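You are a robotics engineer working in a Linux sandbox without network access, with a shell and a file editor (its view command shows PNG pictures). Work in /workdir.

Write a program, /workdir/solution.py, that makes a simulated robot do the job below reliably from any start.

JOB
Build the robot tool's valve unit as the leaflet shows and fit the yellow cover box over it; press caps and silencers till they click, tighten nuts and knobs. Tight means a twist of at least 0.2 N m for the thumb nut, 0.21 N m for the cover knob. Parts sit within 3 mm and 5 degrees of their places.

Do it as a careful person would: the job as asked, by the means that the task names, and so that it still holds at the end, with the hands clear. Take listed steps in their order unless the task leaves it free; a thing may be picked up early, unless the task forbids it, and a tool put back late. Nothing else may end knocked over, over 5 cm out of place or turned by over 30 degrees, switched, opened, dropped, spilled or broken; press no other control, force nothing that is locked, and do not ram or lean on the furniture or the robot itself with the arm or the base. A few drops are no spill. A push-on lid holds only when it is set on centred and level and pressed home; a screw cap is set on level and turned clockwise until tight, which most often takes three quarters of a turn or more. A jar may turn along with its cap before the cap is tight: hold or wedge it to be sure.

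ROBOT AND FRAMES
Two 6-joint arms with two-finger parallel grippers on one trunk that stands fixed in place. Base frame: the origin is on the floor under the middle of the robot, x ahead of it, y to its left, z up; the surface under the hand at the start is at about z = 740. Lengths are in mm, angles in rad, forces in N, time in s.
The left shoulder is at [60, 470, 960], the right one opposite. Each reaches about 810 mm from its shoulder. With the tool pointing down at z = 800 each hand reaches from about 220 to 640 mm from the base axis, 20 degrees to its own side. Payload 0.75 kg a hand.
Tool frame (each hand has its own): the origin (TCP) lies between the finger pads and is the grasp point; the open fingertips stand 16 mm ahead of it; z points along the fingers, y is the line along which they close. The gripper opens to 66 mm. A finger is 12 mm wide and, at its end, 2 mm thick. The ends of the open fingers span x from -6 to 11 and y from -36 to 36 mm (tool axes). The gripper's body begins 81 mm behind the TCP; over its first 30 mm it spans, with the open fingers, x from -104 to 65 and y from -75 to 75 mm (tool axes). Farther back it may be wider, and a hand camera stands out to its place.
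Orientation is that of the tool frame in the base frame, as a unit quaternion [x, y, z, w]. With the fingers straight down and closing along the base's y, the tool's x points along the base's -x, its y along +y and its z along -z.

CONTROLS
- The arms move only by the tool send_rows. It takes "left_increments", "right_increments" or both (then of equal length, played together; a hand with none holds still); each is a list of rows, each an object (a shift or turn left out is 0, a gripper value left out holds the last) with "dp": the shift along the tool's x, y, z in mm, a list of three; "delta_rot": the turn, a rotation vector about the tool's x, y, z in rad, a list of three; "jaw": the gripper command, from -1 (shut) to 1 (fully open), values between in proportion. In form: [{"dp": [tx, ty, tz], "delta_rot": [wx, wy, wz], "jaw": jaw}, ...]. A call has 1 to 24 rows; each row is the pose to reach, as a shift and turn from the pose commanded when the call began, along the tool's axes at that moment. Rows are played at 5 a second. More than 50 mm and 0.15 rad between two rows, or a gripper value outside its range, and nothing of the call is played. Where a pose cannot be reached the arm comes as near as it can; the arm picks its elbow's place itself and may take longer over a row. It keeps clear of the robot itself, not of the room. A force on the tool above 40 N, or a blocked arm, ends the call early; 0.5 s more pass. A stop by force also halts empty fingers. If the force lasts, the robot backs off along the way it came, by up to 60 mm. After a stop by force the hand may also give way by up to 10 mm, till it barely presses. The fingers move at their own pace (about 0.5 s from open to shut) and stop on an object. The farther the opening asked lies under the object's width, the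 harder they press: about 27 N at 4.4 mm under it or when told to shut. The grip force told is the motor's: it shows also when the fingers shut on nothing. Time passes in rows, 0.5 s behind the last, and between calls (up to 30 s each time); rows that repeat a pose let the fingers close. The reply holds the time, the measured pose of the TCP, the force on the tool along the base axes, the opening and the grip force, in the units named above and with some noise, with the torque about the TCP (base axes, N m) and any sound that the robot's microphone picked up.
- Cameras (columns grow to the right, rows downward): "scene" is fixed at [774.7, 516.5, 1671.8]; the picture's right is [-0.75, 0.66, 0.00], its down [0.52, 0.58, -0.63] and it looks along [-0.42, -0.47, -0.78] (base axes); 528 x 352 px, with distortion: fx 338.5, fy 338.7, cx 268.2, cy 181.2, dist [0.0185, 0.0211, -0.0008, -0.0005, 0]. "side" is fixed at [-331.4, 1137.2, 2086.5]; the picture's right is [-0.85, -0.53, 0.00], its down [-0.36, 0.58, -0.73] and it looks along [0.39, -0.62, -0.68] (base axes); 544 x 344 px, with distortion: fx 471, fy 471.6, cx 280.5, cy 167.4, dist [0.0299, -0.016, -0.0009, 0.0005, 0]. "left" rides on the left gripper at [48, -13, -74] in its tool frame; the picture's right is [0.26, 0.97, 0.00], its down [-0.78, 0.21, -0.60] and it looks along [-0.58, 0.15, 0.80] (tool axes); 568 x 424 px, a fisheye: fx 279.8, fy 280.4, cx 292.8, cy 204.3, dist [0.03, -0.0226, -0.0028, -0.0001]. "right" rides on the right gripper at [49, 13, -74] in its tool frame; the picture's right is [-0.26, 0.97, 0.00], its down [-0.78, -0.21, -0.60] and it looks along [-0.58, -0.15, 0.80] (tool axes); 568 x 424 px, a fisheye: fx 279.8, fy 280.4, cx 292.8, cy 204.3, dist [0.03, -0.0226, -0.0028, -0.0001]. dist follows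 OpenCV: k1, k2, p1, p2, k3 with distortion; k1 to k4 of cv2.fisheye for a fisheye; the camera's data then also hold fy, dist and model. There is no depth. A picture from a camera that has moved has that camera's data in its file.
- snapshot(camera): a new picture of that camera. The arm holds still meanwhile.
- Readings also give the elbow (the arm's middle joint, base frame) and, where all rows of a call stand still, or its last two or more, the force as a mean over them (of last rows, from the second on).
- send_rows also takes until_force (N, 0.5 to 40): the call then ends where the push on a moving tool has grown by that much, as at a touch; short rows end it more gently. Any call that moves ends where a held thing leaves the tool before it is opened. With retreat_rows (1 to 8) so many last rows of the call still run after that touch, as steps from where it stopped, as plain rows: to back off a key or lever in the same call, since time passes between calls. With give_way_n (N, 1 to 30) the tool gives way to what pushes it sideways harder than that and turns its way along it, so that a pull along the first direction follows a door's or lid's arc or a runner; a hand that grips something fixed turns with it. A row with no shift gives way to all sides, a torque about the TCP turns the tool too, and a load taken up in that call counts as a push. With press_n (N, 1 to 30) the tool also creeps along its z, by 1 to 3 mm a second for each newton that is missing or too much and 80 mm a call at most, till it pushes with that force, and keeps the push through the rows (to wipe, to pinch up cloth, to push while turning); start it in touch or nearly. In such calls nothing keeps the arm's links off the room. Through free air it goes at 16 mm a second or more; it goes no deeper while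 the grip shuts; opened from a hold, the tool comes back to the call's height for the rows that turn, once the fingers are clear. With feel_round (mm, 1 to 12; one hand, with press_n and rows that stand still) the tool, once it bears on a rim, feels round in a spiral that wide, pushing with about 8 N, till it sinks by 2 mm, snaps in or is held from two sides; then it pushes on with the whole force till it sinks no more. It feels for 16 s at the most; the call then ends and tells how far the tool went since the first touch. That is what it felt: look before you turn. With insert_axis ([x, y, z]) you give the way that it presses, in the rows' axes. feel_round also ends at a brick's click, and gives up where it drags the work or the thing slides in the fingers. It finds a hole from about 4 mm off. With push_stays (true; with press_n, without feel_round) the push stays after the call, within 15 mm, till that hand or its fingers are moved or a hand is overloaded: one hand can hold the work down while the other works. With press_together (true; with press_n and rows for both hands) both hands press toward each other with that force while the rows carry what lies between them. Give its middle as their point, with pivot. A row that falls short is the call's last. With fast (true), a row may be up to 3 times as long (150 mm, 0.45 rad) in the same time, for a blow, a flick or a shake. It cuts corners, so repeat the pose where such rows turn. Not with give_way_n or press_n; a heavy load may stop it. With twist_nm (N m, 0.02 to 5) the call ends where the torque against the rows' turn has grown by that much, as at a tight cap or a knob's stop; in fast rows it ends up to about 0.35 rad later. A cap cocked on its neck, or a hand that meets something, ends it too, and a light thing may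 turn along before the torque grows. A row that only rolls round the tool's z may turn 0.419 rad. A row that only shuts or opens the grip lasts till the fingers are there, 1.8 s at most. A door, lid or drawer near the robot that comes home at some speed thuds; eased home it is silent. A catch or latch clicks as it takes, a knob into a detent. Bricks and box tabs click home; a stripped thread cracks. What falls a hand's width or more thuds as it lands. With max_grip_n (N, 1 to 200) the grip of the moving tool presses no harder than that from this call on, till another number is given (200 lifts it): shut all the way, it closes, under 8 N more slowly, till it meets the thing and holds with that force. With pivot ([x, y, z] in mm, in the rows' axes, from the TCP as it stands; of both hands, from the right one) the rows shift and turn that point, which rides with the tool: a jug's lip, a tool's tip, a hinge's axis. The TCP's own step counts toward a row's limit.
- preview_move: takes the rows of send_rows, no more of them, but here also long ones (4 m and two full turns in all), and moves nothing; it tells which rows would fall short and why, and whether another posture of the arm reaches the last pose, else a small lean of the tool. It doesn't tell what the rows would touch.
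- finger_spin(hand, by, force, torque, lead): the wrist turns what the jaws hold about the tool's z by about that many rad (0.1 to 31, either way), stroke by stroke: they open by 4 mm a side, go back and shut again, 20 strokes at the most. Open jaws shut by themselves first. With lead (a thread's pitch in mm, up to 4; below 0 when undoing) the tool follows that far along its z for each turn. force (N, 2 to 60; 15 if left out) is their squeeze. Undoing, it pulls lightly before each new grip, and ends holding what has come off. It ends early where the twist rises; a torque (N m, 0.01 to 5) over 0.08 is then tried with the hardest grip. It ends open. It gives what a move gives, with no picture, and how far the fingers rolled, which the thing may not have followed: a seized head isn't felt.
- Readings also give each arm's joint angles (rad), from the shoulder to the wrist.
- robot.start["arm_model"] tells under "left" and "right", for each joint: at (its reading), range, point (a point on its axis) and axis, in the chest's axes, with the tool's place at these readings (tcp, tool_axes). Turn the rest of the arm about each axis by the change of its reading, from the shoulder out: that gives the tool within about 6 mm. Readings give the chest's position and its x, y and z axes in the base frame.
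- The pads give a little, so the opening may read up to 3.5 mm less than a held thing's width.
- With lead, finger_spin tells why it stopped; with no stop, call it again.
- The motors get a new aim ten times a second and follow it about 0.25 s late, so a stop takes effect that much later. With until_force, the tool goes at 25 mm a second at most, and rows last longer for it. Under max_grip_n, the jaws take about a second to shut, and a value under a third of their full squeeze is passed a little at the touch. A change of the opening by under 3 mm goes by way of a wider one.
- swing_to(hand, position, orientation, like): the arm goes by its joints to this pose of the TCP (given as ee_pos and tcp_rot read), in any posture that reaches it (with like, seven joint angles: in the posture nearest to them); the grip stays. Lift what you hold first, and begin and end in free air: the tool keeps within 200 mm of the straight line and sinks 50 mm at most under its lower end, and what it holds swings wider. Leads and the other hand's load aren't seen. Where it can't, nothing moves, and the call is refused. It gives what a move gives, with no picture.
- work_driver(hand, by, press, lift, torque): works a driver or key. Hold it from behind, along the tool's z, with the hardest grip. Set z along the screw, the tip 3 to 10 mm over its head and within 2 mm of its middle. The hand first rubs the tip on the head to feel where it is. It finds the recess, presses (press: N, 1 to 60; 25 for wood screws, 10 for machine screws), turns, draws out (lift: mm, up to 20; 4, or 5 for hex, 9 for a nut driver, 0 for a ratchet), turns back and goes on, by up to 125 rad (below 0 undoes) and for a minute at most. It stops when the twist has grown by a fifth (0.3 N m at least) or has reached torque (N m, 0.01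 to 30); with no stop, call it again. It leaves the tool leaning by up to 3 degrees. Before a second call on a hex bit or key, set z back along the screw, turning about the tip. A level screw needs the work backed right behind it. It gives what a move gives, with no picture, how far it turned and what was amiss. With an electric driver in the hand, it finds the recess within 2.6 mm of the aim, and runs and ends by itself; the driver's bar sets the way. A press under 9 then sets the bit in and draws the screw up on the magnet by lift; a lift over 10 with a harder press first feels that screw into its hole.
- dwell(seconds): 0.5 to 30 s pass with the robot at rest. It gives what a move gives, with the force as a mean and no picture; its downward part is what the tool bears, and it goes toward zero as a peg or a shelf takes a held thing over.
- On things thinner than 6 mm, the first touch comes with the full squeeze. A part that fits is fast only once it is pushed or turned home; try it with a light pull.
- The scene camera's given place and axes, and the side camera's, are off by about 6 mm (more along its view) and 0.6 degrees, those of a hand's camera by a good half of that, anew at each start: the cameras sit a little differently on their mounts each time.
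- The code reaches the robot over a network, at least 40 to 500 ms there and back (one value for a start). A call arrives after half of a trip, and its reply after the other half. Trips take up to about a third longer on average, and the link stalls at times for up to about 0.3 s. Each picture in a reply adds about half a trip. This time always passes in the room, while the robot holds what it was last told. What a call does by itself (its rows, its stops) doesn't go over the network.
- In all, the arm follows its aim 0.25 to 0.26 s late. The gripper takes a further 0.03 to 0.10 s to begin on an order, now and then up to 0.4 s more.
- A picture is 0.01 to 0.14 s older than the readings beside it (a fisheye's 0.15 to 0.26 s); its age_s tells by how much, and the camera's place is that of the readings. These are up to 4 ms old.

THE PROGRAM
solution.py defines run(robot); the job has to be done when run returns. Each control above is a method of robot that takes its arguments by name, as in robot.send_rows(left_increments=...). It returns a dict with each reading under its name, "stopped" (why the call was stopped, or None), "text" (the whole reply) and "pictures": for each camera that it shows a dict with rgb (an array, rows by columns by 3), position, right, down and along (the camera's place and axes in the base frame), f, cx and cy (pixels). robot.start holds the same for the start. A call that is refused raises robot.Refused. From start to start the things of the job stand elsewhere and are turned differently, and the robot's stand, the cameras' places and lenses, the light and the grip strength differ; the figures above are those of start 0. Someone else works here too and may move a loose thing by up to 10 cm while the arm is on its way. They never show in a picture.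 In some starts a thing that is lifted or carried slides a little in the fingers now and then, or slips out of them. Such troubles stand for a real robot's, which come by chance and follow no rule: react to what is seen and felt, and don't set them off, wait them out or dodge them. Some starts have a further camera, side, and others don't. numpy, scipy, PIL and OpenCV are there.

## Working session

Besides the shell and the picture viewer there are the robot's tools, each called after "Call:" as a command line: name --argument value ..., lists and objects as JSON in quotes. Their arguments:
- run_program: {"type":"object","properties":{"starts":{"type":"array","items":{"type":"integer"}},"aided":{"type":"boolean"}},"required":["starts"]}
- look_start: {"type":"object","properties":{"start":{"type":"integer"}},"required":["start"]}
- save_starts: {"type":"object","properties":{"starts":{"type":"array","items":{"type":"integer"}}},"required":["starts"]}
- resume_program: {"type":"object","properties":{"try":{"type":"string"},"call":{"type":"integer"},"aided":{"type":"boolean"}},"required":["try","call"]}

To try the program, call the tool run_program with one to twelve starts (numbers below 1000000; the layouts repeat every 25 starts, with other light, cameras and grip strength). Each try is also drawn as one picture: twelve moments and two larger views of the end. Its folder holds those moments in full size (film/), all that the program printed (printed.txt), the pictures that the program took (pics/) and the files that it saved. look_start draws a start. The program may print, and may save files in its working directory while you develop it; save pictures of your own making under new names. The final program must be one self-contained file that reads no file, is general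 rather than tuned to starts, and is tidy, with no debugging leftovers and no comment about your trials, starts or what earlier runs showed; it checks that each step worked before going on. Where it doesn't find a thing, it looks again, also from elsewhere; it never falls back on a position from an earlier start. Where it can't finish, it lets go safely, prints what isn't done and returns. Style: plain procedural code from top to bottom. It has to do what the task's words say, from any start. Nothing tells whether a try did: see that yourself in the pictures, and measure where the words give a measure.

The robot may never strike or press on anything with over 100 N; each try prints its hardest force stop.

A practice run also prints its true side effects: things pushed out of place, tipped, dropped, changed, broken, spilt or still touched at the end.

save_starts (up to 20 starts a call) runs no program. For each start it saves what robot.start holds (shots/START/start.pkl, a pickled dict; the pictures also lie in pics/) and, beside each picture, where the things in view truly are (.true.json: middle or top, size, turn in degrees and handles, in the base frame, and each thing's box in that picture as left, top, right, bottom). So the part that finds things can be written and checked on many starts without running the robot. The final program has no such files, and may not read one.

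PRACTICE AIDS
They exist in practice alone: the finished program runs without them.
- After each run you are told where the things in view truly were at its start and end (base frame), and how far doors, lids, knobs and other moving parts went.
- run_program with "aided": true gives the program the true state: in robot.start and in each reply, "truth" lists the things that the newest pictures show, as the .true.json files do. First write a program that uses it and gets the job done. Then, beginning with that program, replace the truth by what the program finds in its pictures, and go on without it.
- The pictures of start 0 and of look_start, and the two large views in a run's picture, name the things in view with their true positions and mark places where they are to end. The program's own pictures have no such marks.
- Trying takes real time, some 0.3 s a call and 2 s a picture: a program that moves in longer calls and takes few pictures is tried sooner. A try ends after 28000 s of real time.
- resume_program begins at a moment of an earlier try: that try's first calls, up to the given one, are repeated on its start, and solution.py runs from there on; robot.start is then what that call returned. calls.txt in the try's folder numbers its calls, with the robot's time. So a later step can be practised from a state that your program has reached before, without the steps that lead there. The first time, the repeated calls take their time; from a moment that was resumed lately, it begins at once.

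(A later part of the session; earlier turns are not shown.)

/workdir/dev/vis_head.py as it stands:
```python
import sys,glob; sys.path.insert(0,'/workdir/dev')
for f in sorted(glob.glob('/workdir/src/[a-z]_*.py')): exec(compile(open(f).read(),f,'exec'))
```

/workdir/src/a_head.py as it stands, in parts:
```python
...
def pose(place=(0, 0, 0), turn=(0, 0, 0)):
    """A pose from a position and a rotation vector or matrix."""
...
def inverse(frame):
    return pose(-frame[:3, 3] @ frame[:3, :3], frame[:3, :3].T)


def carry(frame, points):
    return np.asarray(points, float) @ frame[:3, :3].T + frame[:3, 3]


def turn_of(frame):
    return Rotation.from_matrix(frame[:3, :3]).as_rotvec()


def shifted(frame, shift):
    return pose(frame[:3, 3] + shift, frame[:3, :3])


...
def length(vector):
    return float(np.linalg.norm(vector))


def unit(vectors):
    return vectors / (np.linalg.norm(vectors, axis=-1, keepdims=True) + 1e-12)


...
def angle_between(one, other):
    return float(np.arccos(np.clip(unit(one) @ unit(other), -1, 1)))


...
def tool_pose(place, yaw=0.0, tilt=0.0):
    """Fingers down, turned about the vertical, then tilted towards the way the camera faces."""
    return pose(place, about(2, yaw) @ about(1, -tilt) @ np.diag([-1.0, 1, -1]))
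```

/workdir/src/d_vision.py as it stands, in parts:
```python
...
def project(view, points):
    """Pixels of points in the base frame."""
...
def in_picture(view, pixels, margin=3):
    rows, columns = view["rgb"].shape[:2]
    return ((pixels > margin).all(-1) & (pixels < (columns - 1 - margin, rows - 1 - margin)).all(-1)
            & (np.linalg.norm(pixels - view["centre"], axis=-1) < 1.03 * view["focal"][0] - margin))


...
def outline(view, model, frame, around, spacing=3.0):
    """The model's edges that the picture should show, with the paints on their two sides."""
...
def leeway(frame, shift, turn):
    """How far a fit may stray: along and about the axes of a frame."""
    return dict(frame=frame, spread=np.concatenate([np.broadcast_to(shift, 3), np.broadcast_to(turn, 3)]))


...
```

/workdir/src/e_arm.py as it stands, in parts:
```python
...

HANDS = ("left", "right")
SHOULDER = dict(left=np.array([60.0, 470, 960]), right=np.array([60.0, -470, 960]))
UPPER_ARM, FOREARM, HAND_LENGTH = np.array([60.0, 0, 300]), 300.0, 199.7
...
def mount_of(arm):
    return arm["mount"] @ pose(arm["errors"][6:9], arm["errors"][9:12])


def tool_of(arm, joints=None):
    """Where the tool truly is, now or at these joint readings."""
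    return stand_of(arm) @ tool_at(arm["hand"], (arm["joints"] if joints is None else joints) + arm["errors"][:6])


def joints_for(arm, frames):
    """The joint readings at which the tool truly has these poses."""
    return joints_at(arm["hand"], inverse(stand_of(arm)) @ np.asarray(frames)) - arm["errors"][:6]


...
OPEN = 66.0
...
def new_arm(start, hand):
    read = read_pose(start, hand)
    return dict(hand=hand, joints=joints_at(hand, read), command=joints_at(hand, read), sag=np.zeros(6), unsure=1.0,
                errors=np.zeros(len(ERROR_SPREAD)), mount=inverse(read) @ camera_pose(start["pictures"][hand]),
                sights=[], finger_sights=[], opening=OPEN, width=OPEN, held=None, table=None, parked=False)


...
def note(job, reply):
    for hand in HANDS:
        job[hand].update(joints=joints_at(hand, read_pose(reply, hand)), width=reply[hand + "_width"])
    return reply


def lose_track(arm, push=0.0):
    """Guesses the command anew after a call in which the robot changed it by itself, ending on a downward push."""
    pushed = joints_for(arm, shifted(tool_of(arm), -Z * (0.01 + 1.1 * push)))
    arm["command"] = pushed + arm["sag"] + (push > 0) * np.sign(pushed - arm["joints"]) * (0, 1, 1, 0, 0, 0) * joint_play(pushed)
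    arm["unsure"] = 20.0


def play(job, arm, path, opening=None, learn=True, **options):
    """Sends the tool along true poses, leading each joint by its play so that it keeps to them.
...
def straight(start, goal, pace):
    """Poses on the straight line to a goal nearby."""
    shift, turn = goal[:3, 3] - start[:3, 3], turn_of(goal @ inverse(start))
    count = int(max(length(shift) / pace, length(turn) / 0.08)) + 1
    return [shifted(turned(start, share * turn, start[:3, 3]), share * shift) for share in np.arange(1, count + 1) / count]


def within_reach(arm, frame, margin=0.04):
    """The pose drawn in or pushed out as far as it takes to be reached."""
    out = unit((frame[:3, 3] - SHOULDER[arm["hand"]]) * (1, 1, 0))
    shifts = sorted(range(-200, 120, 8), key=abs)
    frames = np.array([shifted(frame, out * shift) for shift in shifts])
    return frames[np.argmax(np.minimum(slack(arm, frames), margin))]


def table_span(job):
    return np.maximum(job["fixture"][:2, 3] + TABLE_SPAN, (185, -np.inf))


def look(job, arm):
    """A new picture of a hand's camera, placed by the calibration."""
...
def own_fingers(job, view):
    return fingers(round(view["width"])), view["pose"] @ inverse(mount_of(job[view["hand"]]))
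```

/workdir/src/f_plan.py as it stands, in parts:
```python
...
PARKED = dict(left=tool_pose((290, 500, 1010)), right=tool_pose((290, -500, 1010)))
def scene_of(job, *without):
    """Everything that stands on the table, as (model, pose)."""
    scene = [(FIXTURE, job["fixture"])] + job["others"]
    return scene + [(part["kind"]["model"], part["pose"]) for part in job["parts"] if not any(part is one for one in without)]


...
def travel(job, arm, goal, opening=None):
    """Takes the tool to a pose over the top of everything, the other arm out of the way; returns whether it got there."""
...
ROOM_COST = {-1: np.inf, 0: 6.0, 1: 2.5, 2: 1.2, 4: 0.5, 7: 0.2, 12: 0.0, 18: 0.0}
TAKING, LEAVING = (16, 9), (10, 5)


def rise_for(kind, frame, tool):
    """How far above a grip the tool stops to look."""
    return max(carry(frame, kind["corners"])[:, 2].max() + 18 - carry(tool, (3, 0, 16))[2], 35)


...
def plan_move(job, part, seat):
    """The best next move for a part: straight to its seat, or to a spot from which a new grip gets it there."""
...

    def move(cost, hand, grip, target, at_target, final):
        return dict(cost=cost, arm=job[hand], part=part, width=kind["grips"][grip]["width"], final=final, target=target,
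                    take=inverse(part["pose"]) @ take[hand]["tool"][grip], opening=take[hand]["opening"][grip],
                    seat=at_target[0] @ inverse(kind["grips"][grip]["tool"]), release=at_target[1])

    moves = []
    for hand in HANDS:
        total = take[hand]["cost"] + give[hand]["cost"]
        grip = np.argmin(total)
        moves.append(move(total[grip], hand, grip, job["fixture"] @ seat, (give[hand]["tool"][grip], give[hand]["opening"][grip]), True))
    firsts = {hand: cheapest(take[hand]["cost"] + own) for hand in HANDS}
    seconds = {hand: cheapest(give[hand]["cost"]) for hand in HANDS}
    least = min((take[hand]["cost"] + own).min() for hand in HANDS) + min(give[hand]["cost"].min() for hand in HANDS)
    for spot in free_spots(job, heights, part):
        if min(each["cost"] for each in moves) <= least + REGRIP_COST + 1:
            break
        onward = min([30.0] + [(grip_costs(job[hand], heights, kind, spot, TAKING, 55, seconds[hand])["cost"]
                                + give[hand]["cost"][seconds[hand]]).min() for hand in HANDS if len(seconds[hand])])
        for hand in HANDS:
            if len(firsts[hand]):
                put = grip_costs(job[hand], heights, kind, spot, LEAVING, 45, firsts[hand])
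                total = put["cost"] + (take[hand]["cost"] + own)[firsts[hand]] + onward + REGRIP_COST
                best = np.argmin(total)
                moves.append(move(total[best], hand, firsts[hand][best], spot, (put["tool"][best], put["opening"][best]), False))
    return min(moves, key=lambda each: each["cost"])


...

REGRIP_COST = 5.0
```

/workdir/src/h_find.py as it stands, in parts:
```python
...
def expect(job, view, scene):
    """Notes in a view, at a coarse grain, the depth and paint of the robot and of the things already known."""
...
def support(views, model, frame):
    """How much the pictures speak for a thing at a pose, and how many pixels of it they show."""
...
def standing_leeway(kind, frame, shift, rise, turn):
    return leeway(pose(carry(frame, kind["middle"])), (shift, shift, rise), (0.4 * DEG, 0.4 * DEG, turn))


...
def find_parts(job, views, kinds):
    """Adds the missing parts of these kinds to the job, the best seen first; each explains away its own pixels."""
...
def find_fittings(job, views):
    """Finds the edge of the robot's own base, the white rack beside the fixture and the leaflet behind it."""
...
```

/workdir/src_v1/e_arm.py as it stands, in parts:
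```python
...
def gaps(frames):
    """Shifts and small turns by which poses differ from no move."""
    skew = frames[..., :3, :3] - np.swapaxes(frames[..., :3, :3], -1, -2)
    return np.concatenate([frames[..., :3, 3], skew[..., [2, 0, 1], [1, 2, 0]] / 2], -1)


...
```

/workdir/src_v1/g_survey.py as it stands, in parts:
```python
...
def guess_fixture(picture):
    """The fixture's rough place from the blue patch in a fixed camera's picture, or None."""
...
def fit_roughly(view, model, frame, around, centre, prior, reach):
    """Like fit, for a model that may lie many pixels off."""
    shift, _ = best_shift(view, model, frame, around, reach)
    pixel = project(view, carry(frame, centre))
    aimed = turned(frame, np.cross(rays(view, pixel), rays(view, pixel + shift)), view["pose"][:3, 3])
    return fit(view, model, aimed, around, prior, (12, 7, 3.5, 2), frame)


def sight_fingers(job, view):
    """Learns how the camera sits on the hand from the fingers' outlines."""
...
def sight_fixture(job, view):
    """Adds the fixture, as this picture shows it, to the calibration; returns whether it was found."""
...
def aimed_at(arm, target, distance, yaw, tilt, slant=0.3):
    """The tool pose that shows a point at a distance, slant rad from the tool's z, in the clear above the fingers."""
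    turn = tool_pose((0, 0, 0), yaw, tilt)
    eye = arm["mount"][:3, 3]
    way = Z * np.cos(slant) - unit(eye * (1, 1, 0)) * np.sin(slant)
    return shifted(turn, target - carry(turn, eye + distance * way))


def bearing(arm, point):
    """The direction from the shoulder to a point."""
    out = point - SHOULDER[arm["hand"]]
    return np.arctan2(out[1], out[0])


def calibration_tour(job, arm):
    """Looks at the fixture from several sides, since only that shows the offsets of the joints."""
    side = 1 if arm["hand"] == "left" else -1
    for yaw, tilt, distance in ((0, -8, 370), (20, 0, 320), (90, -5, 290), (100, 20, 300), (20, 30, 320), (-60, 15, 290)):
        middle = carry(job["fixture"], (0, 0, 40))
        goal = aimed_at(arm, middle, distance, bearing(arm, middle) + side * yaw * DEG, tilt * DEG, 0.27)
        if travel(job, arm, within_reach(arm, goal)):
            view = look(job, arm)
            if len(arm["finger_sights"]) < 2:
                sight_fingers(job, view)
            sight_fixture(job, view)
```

```bash
cd /workdir; python - <<'E'
s=open('src/f_plan.py').read()
a=s.index('    def move(cost, hand'); b=s.index('    firsts = {')
s=s[:a]+'''    def move(cost, hand, grip, put, index, final):
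        held = inverse(kind["grips"][grip]["tool"])
        return dict(cost=cost, arm=job[hand], part=part, grip=kind["grips"][grip], final=final,
                    source=take[hand]["tool"][grip] @ held, opening=take[hand]["opening"][grip],
                    seat=put["tool"][index] @ held, release=put["opening"][index])

    moves = []
    for hand in HANDS:
        total = take[hand]["cost"] + give[hand]["cost"]
        moves.append(move(total.min(), hand, np.argmin(total), give[hand], np.argmin(total), True))
'''+s[b:]
s=s.replace('''moves.append(move(total[best], hand, firsts[hand][best], spot, (put["tool"][best], put["opening"][best]), False))''','''moves.append(move(total[best], hand, firsts[hand][best], put, best, False))''')
s=s.replace('''

REGRIP_COST = 5.0
''','').replace('TAKING, LEAVING = (16, 9), (10, 5)\n','TAKING, LEAVING = (16, 9), (10, 5)\nREGRIP_COST = 5.0\n')
open('src/f_plan.py','w').write(s)

s=open('src/g_survey.py').read()
a=s.index('def calibration_tour')
s=s[:a]+'''def calibration_tour(job, arm):
    """Looks at the fixture from several sides, since only that shows the offsets of the joints."""
    views = []
    for yaw, tilt, distance in ((0, -8, 370), (20, 0, 320), (90, -5, 290), (100, 20, 300), (20, 30, 320), (-60, 15, 290)):
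        middle = carry(job["fixture"], (0, 0, 40))
        goal = aimed_at(arm, middle, distance, bearing(arm, middle) + SIDE[arm["hand"]] * yaw * DEG, tilt * DEG, 0.27)
        if travel(job, arm, within_reach(arm, goal)):
            views.append(look(job, arm))
            if len(arm["finger_sights"]) < 2:
                sight_fingers(job, views[-1])
            sight_fixture(job, views[-1])
    return views


SURVEY = dict(left=((110, 190), (110, 460), (-40, 520), (-40, 280), (-190, 150), (-190, 420)),
              right=((110, -110), (90, -350), (-190, -350), (-190, -100)))


def survey_tour(job, arm, height=1010, yaw=0.0):
    """Pictures of this arm's half of the table."""
    views = []
    for offset in SURVEY[arm["hand"]]:
        x, y = np.maximum(job["fixture"][:2, 3] + offset, (235, -np.inf))
        if travel(job, arm, within_reach(arm, tool_pose((x, y, height), yaw))):
            views.append(look(job, arm))
            if in_picture(views[-1], project(views[-1], job["fixture"][:3, 3]), 20):
                sight_fixture(job, views[-1])
    return views


def placed_anew(job, views):
    """The views with their cameras where the latest calibration puts them."""
    for view in views:
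        arm = job[view["hand"]]
        view.update(pose=tool_of(arm, view["joints"]) @ mount_of(arm), span=table_span(job))
    return views
'''
open('src/g_survey.py','w').write(s)
s=open('src/e_arm.py').read()
s=s.replace('''HANDS = ("left", "right")
''','''HANDS, SIDE = ("left", "right"), dict(left=1, right=-1)
''')
open('src/e_arm.py','w').write(s)
E
cat > src/i_handle.py <<'E'

# ------------------------------------------------------------------ taking a part and setting it down

def fit_roughly_at(job, view, part, prior, reach, frame=None):
    around = [own_fingers(job, view)] + scene_of(job, part)
    frame = part["pose"] if frame is None else frame
    found = fit_roughly(view, part["kind"]["model"], frame, around, part["kind"]["middle"], prior, reach)
    say("   fit", part["kind"]["name"], "%.2f" % found["share"], found["count"], gaps(inverse(prior["frame"]) @ found["pose"] @ inverse(frame) @ prior["frame"]) / UNITS, np.sqrt(np.diag(found["doubt"])) / UNITS)  # DEV
    trace_fit(view, part["kind"]["model"], found["pose"], around)  # DEV
    return found


def sight_part(job, view, part):
    """Measures a loose part anew from close by; returns whether it is there."""
    kind = part["kind"]
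    turning = len(kind["turns"]) < 24 or part["pose"][2, 2] < 0.9
    found = fit_roughly_at(job, view, part, standing_leeway(kind, part["pose"], 6, 1.2, 6 * DEG if turning else 0.001), 24)
    expect(job, view, scene_of(job, part))
    backing = support([view], kind["model"], found["pose"])
    say("   support %.2f" % (backing["total"] / (backing["area"] + 1)), backing["area"])  # DEV
    if found["share"] < 0.45 or backing["total"] < -0.2 * backing["area"]:
        return False
    part["pose"] = found["pose"]
    return True


def sight_held(job, view, part):
    """Measures how a part sits in the hand."""
    tool = own_fingers(job, view)[1]
    prior = leeway(tool @ pose(PAD), (1.0, 0.7, 1.2), np.array([1.2, 3, 1.2]) * DEG)
    found = fit_roughly_at(job, view, part, prior, 12, tool @ part["as_taken"])
    if found["share"] < 0.6 or found["strayed"] > 4:
        prior = leeway(tool @ pose(PAD), (5, 1.0, 5), np.array([2, 12, 2]) * DEG)
        slid = fit_roughly_at(job, view, part, prior, 36, tool @ part["as_taken"])
        if slid["share"] > found["share"] + 0.05:
            found, part["as_taken"] = slid, inverse(tool) @ slid["pose"]
    if found["share"] > 0.4:
        part["in_hand"] = inverse(tool) @ found["pose"]


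def fixture_shift(job, view, part, frame):
    """By what this very picture shows the fixture to be off, with a part at a pose in front of it."""
    around = [own_fingers(job, view), (part["kind"]["model"], frame)] + scene_of(job, part)[1:]
    prior = leeway(pose(view["pose"][:3, 3]), 2.5, 0.3 * DEG)
    found = fit_roughly(view, FIXTURE, job["fixture"], around, (0, 0, DECK), prior, 12)
    say("   fixture", "%.2f" % found["share"], found["count"], gaps(inverse(prior["frame"]) @ found["pose"] @ inverse(job["fixture"]) @ prior["frame"]) / UNITS, np.sqrt(np.diag(found["doubt"])) / UNITS)  # DEV
    trace_fit(view, FIXTURE, found["pose"], around)  # DEV
    return found["pose"] @ inverse(job["fixture"]) if found["share"] > 0.45 and found["count"] > 60 else np.eye(4)


def go(job, arm, goal, pace=12.0, opening=None, **options):
    """Straight to a pose nearby."""
    return play(job, arm, straight(tool_of(arm), goal, pace), opening, **options)


def come_down(job, arm, goal, height, tolerance, opening=None):
    """Down to a height above a pose, correcting its aim on the way till it is right above it."""
    for left in (4, 2, 1, 0):
        go(job, arm, shifted(goal, Z * (height + left)), 10, opening)
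        if length((tool_of(arm) - goal)[:2, 3]) < tolerance and abs((tool_of(arm) - goal)[2, 3] - height - 2) < 3:
            break


def lower(job, arm, goal, pace, **options):
    """Straight down from right above the goal."""
    above = shifted(goal, Z * (tool_of(arm) - goal)[2, 3])
    return play(job, arm, straight(above, goal, pace), **options)


def press(job, arm, force, rows=6, **options):
    """Pushes straight down with a force."""
    down = -tool_of(arm)[2, :3]
    reply = note(job, job["robot"].send_rows(**{arm["hand"] + "_increments": [dict(dp=[0, 0, 0])] * rows},
                                             press_n=force, insert_axis=down.tolist(), **options))
    trace_call(job, arm, tool_of(arm), reply, dict(options, press=force), rows)  # DEV
    lose_track(arm, force)
    return reply


def holds(arm, grip):
    return -4.5 < arm["width"] - grip["width"] < 3


def let_go(job, arm, opening, height):
    """Opens the fingers and draws them up."""
    play(job, arm, [tool_of(arm)] * 3, opening, learn=False)
    arm["held"] = None
    goal = within_reach(arm, shifted(tool_of(arm), Z * height), 0.01)
    play(job, arm, straight(tool_of(arm), goal, 12) + [goal])


def viewpoint(arm, kind, frame, tool):
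    """The pose above a grip from which the camera sees the whole part."""
    behind = carry(inverse(tool) @ frame, kind["corners"])[:, 0].max()
    hover = shifted(tool, Z * rise_for(kind, frame, tool))
    return within_reach(arm, shifted(hover, (unit(tool[:3, 0] * (1, 1, 0)) + Z) * max(behind - 45, 0)), 0.02)


def pick(job, move):
    """Takes a part; returns whether the hand holds it."""
    arm, part, grip = move["arm"], move["part"], move["grip"]
    kind, part["pose"] = part["kind"], move["source"]
    if not travel(job, arm, viewpoint(arm, kind, part["pose"], part["pose"] @ grip["tool"]), OPEN):
        return False
    view = look(job, arm)
    if not sight_part(job, view, part):
        search(job, arm, part, view)
        return False
    change = gaps(inverse(move["source"]) @ part["pose"])
    if length(change[:3]) > 9 or length(change[3:]) > 12 * DEG:
        return False
    tool = part["pose"] @ grip["tool"]
    come_down(job, arm, tool, rise_for(kind, part["pose"], tool) - 16, 1.6, move["opening"])
    lower(job, arm, tool, 7)
    if length((tool_of(arm) - tool)[:3, 3]) > 1.8:
        play(job, arm, [tool], learn=False)
    play(job, arm, [tool] * 4, 0, learn=False)
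    off = gaps(pose(-PAD) @ inverse(tool_of(arm)) @ tool @ pose(PAD))
    part["in_hand"] = part["as_taken"] = pose(PAD + off[:3] * (1, 0, 1), Y * off[4]) @ pose(-PAD) @ inverse(grip["tool"])
    if holds(arm, grip):
        arm["held"] = part
        go(job, arm, shifted(tool, Z * 30))
    if not holds(arm, grip):
        let_go(job, arm, move["opening"], 45)
    return arm["held"] is part


def height_over(arm, part, seat):
    return (tool_of(arm) @ part["in_hand"] - seat)[2, 3]


def aim_at_seat(job, move, height):
    """Holds the part above its seat and looks; returns the seat as that picture shows it."""
    arm, part = move["arm"], move["part"]
    goal = shifted(move["seat"] @ inverse(part["in_hand"]), Z * height)
    play(job, arm, straight(tool_of(arm), goal, 8) + [goal])
    view = look(job, arm)
    sight_held(job, view, part)
    return fixture_shift(job, view, part, tool_of(arm) @ part["in_hand"]) @ move["seat"]


def seat_part(job, move):
    """Lowers the held part into its seat, feeling for it where it sticks; returns whether it went in."""
    arm, part = move["arm"], move["part"]
    kind = part["kind"]
    depth = kind["entry"] if kind["fixing"] == "screw" else 0
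    for attempt in range(4):
        seat = aim_at_seat(job, move, kind["entry"] + 11)
        if not holds(arm, move["grip"]):
            return False
        goal = seat @ inverse(part["in_hand"])
        come_down(job, arm, goal, kind["entry"] + 2, 0.7)
        heard = lower(job, arm, shifted(goal, Z * (depth - 3)), 3.5, learn=False)["text"]
        say("   left", (tool_of(arm) - goal)[:3, 3])  # DEV
        if height_over(arm, part, seat) > depth + 4:
            heard += press(job, arm, 8, feel_round=4)["text"]
            say("   left", (tool_of(arm) - goal)[:3, 3])  # DEV
        if kind["fixing"] == "click" and "snap" not in heard:
            heard += press(job, arm, 20)["text"]
            say("   left", (tool_of(arm) - goal)[:3, 3])  # DEV
        if "snap" in heard if kind["fixing"] == "click" else height_over(arm, part, seat) < depth + 2.5:
            return True
    return False


def tighten(job, move):
    arm = move["arm"]
    for _ in range(4):
        reply = note(job, job["robot"].finger_spin(hand=arm["hand"], by=31, force=15, torque=0.3, lead=1.25))
        trace_call(job, arm, move["seat"] @ move["grip"]["tool"], reply, "spin", 0)  # DEV
        if reply["stopped"]:
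            break
    lose_track(arm)
    return True


def put(job, move):
    """Sets the held part down where the move ends; returns whether it is now fitted."""
    arm, part = move["arm"], move["part"]
    kind, goal = part["kind"], move["seat"] @ inverse(part["in_hand"])
    travel(job, arm, shifted(goal, Z * (move["final"] * kind["entry"] + 24)))
    if move["final"]:
        part["placed"] = seat_part(job, move)
        if part["placed"] and kind["fixing"] == "screw":
            tighten(job, move)
    else:
        sight_held(job, look(job, arm), part)
        goal = move["seat"] @ inverse(part["in_hand"])
        come_down(job, arm, goal, 5, 3)
        lower(job, arm, shifted(goal, -Z * 2.5), 3.5, learn=False)
    part["pose"] = move["seat"]
    let_go(job, arm, move["release"], rise_for(kind, part["pose"], goal))
    if move["final"]:
        view = look(job, arm)
        seat = fixture_shift(job, view, part, move["seat"]) @ move["seat"]
        fit_roughly_at(job, view, part, leeway(pose(carry(seat, kind["middle"])), 3, 3 * DEG), 18, seat)
    return part["placed"]


def search(job, arm, part, view):
    say("   LOST", part["kind"]["name"])  # DEV
    job["parts"] = [each for each in job["parts"] if each is not part]
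    views = [view]
    for yaw in (-0.5, 0.5):
        goal = aimed_at(arm, part["pose"][:3, 3], 330, bearing(arm, part["pose"][:3, 3]) + yaw, 0)
        if travel(job, arm, within_reach(arm, goal), OPEN):
            views.append(look(job, arm))
    for view in views:
        expect(job, view, scene_of(job))
    find_parts(job, views, (part["kind"],))


def install(job, kind, seat):
    """Brings a part of a kind to a seat, by way of the table where it needs a new grip; returns whether it is fitted."""
    for _ in range(8):
        moves = [plan_move(job, part, seat) for part in job["parts"] if part["kind"] is kind and not part["placed"]]
        if not moves:
            return False
        move = min(moves, key=lambda each: each["cost"])
        trace_move(move)  # DEV
        if not np.isfinite(move["cost"]):
            return False
        if pick(job, move) and put(job, move):
            return True
    return False
E
cat > src/j_run.py <<'E'

# ------------------------------------------------------------------ the job

def explore(robot):
    """Calibrates the arms and finds everything on the table."""
    job = dict(robot=robot, parts=[], **{hand: new_arm(robot.start, hand) for hand in HANDS})
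    job["fixture_guess"] = guess_fixture(robot.start["pictures"]["scene"])
    job["fixture"] = pose((*job["fixture_guess"][:2], TABLE_Z))
    job["others"] = [(ROBOT_BASE, np.eye(4)), (UNEXPLORED, job["fixture"])]
    views = []
    for hand in HANDS:
        views += calibration_tour(job, job[hand]) + survey_tour(job, job[hand])
    find_fittings(job, placed_anew(job, views))
    for kinds in FAMILIES:
        find_parts(job, views, kinds)
    trace_parts(job)  # DEV
    return job


def assemble(job):
    for kind in STEPS:
        for seat in kind["seats"][sum(part["kind"] is kind and part["placed"] for part in job["parts"]):]:
            checkpoint(job)  # DEV
            if not install(job, kind, seat):
                print("Not done: the", kind["name"], "and all that follows it.")
                return


def run(robot):
    job = explore(robot)
    assemble(job)
    for hand in HANDS:
        travel(job, job[hand], PARKED[hand], OPEN)
E
cat > src/z_dev.py <<'E'
import os,pickle,time,sys
_log=None; UNITS=np.array([1,1,1,DEG,DEG,DEG]); _t0=time.time()
def say(*a):
    global _log
    if _log is None: _log=open('trace.txt','w'); np.set_printoptions(precision=2,suppress=True,linewidth=200)
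    print(*a,file=_log,flush=True)
def extra(r):
    keys=('time_s','left_','right_','chest','left joints','right joints','stops so far')
    return ' | '.join(l for l in r['text'].split('\n') if l.strip() and not l.startswith(keys) and l!=r['stopped'])
def trace_call(job,arm,goal,reply,options,rows):
    job['calls']=job.get('calls',0)+1; h=arm['hand']; T=tool_of(arm)
    say('  #%d t=%.0f %s'%(job['calls'],reply['time_s'],h[0]),'%2d'%rows,sys._getframe(2).f_code.co_name,T[:3,3].round(1),'off',(T[:3,3]-goal[:3,3]).round(1),'%.1f deg'%(length(turn_of(inverse(goal)@T))/DEG),'F',np.round(reply[h+'_contact_force']),'w',reply[h+'_width'],'g',reply[h+'_finger_force'],options or '',reply['stopped'] or '',extra(reply))
    job.setdefault('log',[]).append((job['calls'],h,arm['joints'],arm['command'],joints_for(arm,goal),arm['sag'],reply[h+'_contact_force'],reply[h+'_wrist_torque']))
def trace_picture(job,arm,picture,view):
    job['calls']=job.get('calls',0)+1; n=job['npic']=job.get('npic',-1)+1; view['n']=n
    os.makedirs('v',exist_ok=True)
    pickle.dump(dict(picture=picture,joints=view['joints'],hand=arm['hand'],width=arm['width'],pose=view['pose'],job=strip(job,('sights','log'))),open('v/%03d.pkl'%n,'wb'))
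    say('  #%d picture %d %s'%(job['calls'],n,arm['hand']))
MODELS=dict(ROBOT_BASE=ROBOT_BASE,RACK=RACK,LEAFLET=LEAFLET,BAR_REST=BAR_REST,UNEXPLORED=UNEXPLORED)
def strip(x,drop=()):
    if isinstance(x,dict): return {k:(v['name'] if k=='kind' else [([n for n in MODELS if MODELS[n] is m][0],f) for m,f in v] if k=='others' else strip(v,drop)) for k,v in x.items() if k not in('robot','model','edges','view','views','tries')+drop}
    if isinstance(x,list): return [strip(v,drop) for v in x]
    return x
def unstrip(j,robot=None):
    j['robot']=robot; j['others']=[(MODELS[n],f) for n,f in j['others']]
    for p in j['parts']: p['kind']=[k for k in STEPS if k['name']==p['kind']][0]
    for h in HANDS:
        if j[h]['held']: j[h]['held']=[p for p in j['parts'] if np.allclose(p['pose'],j[h]['held']['pose'])][0]
    return j
def checkpoint(job):
    os.makedirs('c',exist_ok=True); pickle.dump(strip(job),open('c/%d.pkl'%job['calls'],'wb'))
    say('CHECKPOINT',job['calls'],'cpu %.0f real %.0f'%(time.process_time(),time.time()-_t0))
def trace_move(m):
    p=m['part']; g=m['grip']['tool']
    say('== plan',p['kind']['name'],m['arm']['hand'],'cost %.1f'%m['cost'],'final' if m['final'] else 'REGRIP','w',m['grip']['width'],'tilt %.0f>%.0f'%tuple(angle_between((F@g)[:3,2],-Z)/DEG for F in(m['source'],m['seat'])),m['source'][:3,3].round(),m['seat'][:3,3].round(),m['opening'],m['release'])
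def trace_parts(job):
    say('fixture',job['fixture'][:2,3],turn_of(job['fixture'])[2]/DEG)
    U=np.r_[[DEG]*6,1,1,1,[DEG]*3,1,1,1,DEG,DEG]
    for h in HANDS: say(h,job[h]['errors']/U)
    for p in job['parts']: say('part %-15s'%p['kind']['name'],carry(p['pose'],p['kind']['middle']).round(1),'yaw %.0f'%(np.arctan2(p['pose'][1,0],p['pose'][0,0])/DEG),'LYING' if p['pose'][2,2]<.9 else '','mean %.2f area %.0f'%(p['total']/p['area'],p['area']),p['rivals'])
    say('parts',len(job['parts']))
def trace_fit(view,model,frame,around):
    if 'n' not in view: return
    if 'im' not in view: view['im']=view['rgb'].copy()
    e=outline(view,model,frame,around,3.0)
    for u in np.round(project(view,carry(frame,e['points']))).astype(int): view['im'][u[1],u[0]]=(255,0,255)
    cv2.imwrite('v/%03d.png'%view['n'],view['im'][:,:,::-1])
NAMES={'air valve':VALVE,'exhaust silencer':SILENCER,'blanking block':BLOCK,'clamp bar':BAR,'thumb nut':NUT,'solenoid coil':COIL,'coil cap':CAP,'yellow cover':COVER,'cover knob':KNOB}
def truth_parts(th):
    out=[]
    for t in th:
        k=NAMES[t['name']]; F=pose((*t['centre'][:2],740),Z*(t['yaw']+90)*DEG)
        out.append(dict(kind=k,pose=F@(k['rests'][0] if t['tilt']<30 else k['rests'][-1]),placed=False,truth=t))
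    return out
E
cat > solution.py <<'E'
exec(open('/workdir/dev/vis_head.py').read())
def run(robot):
    job=explore(robot); checkpoint(job)
E
cat > dev/fake.py <<'E'
# a perfect stand-in robot that replays pictures, to catch plain errors
exec(open('/workdir/dev/vis_head.py').read())
E
python dev/t46.py 008_start12 008_start18; df -h /workdir | tail -1; du -sh runs
```

```text
008_start12
base -6.160077577698785
fitting [ 95.  301.5   0. ]
fitting [250.15 -45.4    3.66]
time 1.6689300537109375e-06 2.387218475341797 10.360122919082642
   cover           [ 408. -223.  814.] d [-3.6  3.6 -1.1] dyaw 0  tilt 0 mean 2.54 area 113364 288287 [] [275866, 287625, 288287, 276123]
   silencer        [435. 353. 749.] d [-3.4  2.2 -0.3] dyaw 0 lying tilt 96 mean 2.90 area 1674 4863 [] [4863]
   knob            [389. -50. 749.] d NO TRUTH dyaw 0  tilt - mean 2.24 area 3231 7251 [('coil', 6813), ('coil', 5785)] [7251]
   n 18 mean off [-4.08  1.87] max dev [1.79 6.54]
008_start18
base 8.867484129972002
fitting [ 93.5  301.5   -0.63]
fitting [272.61   1.59  -2.99]
time 2.1457672119140625e-06 2.440021514892578 11.878705739974976
   cover           [ 454. -310.  814.] d [16.6  3.  -1.1] dyaw -0  tilt 0 mean 2.72 area 92178 250572 [] [235056, 250424, 250572, 235283]
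   valve           [508. 583. 751.] d [10.   3.2  0. ] dyaw 0 lying tilt 90 mean 2.22 area 4563 10120 [] [10120]
   n 18 mean off [11.78  3.97] max dev [4.82 0.94]
/dev/vda        252G  2.2G   79G   3% /
690M	runs
```

```bash
cd /workdir; cat > solution.py <<'E'
exec(open('/workdir/dev/vis_head.py').read())
def run(robot):
    pickle.dump(robot.start['truth'],open('truth.pkl','wb'))
    job=explore(robot); checkpoint(job)
E
```

```text
(no output)
```

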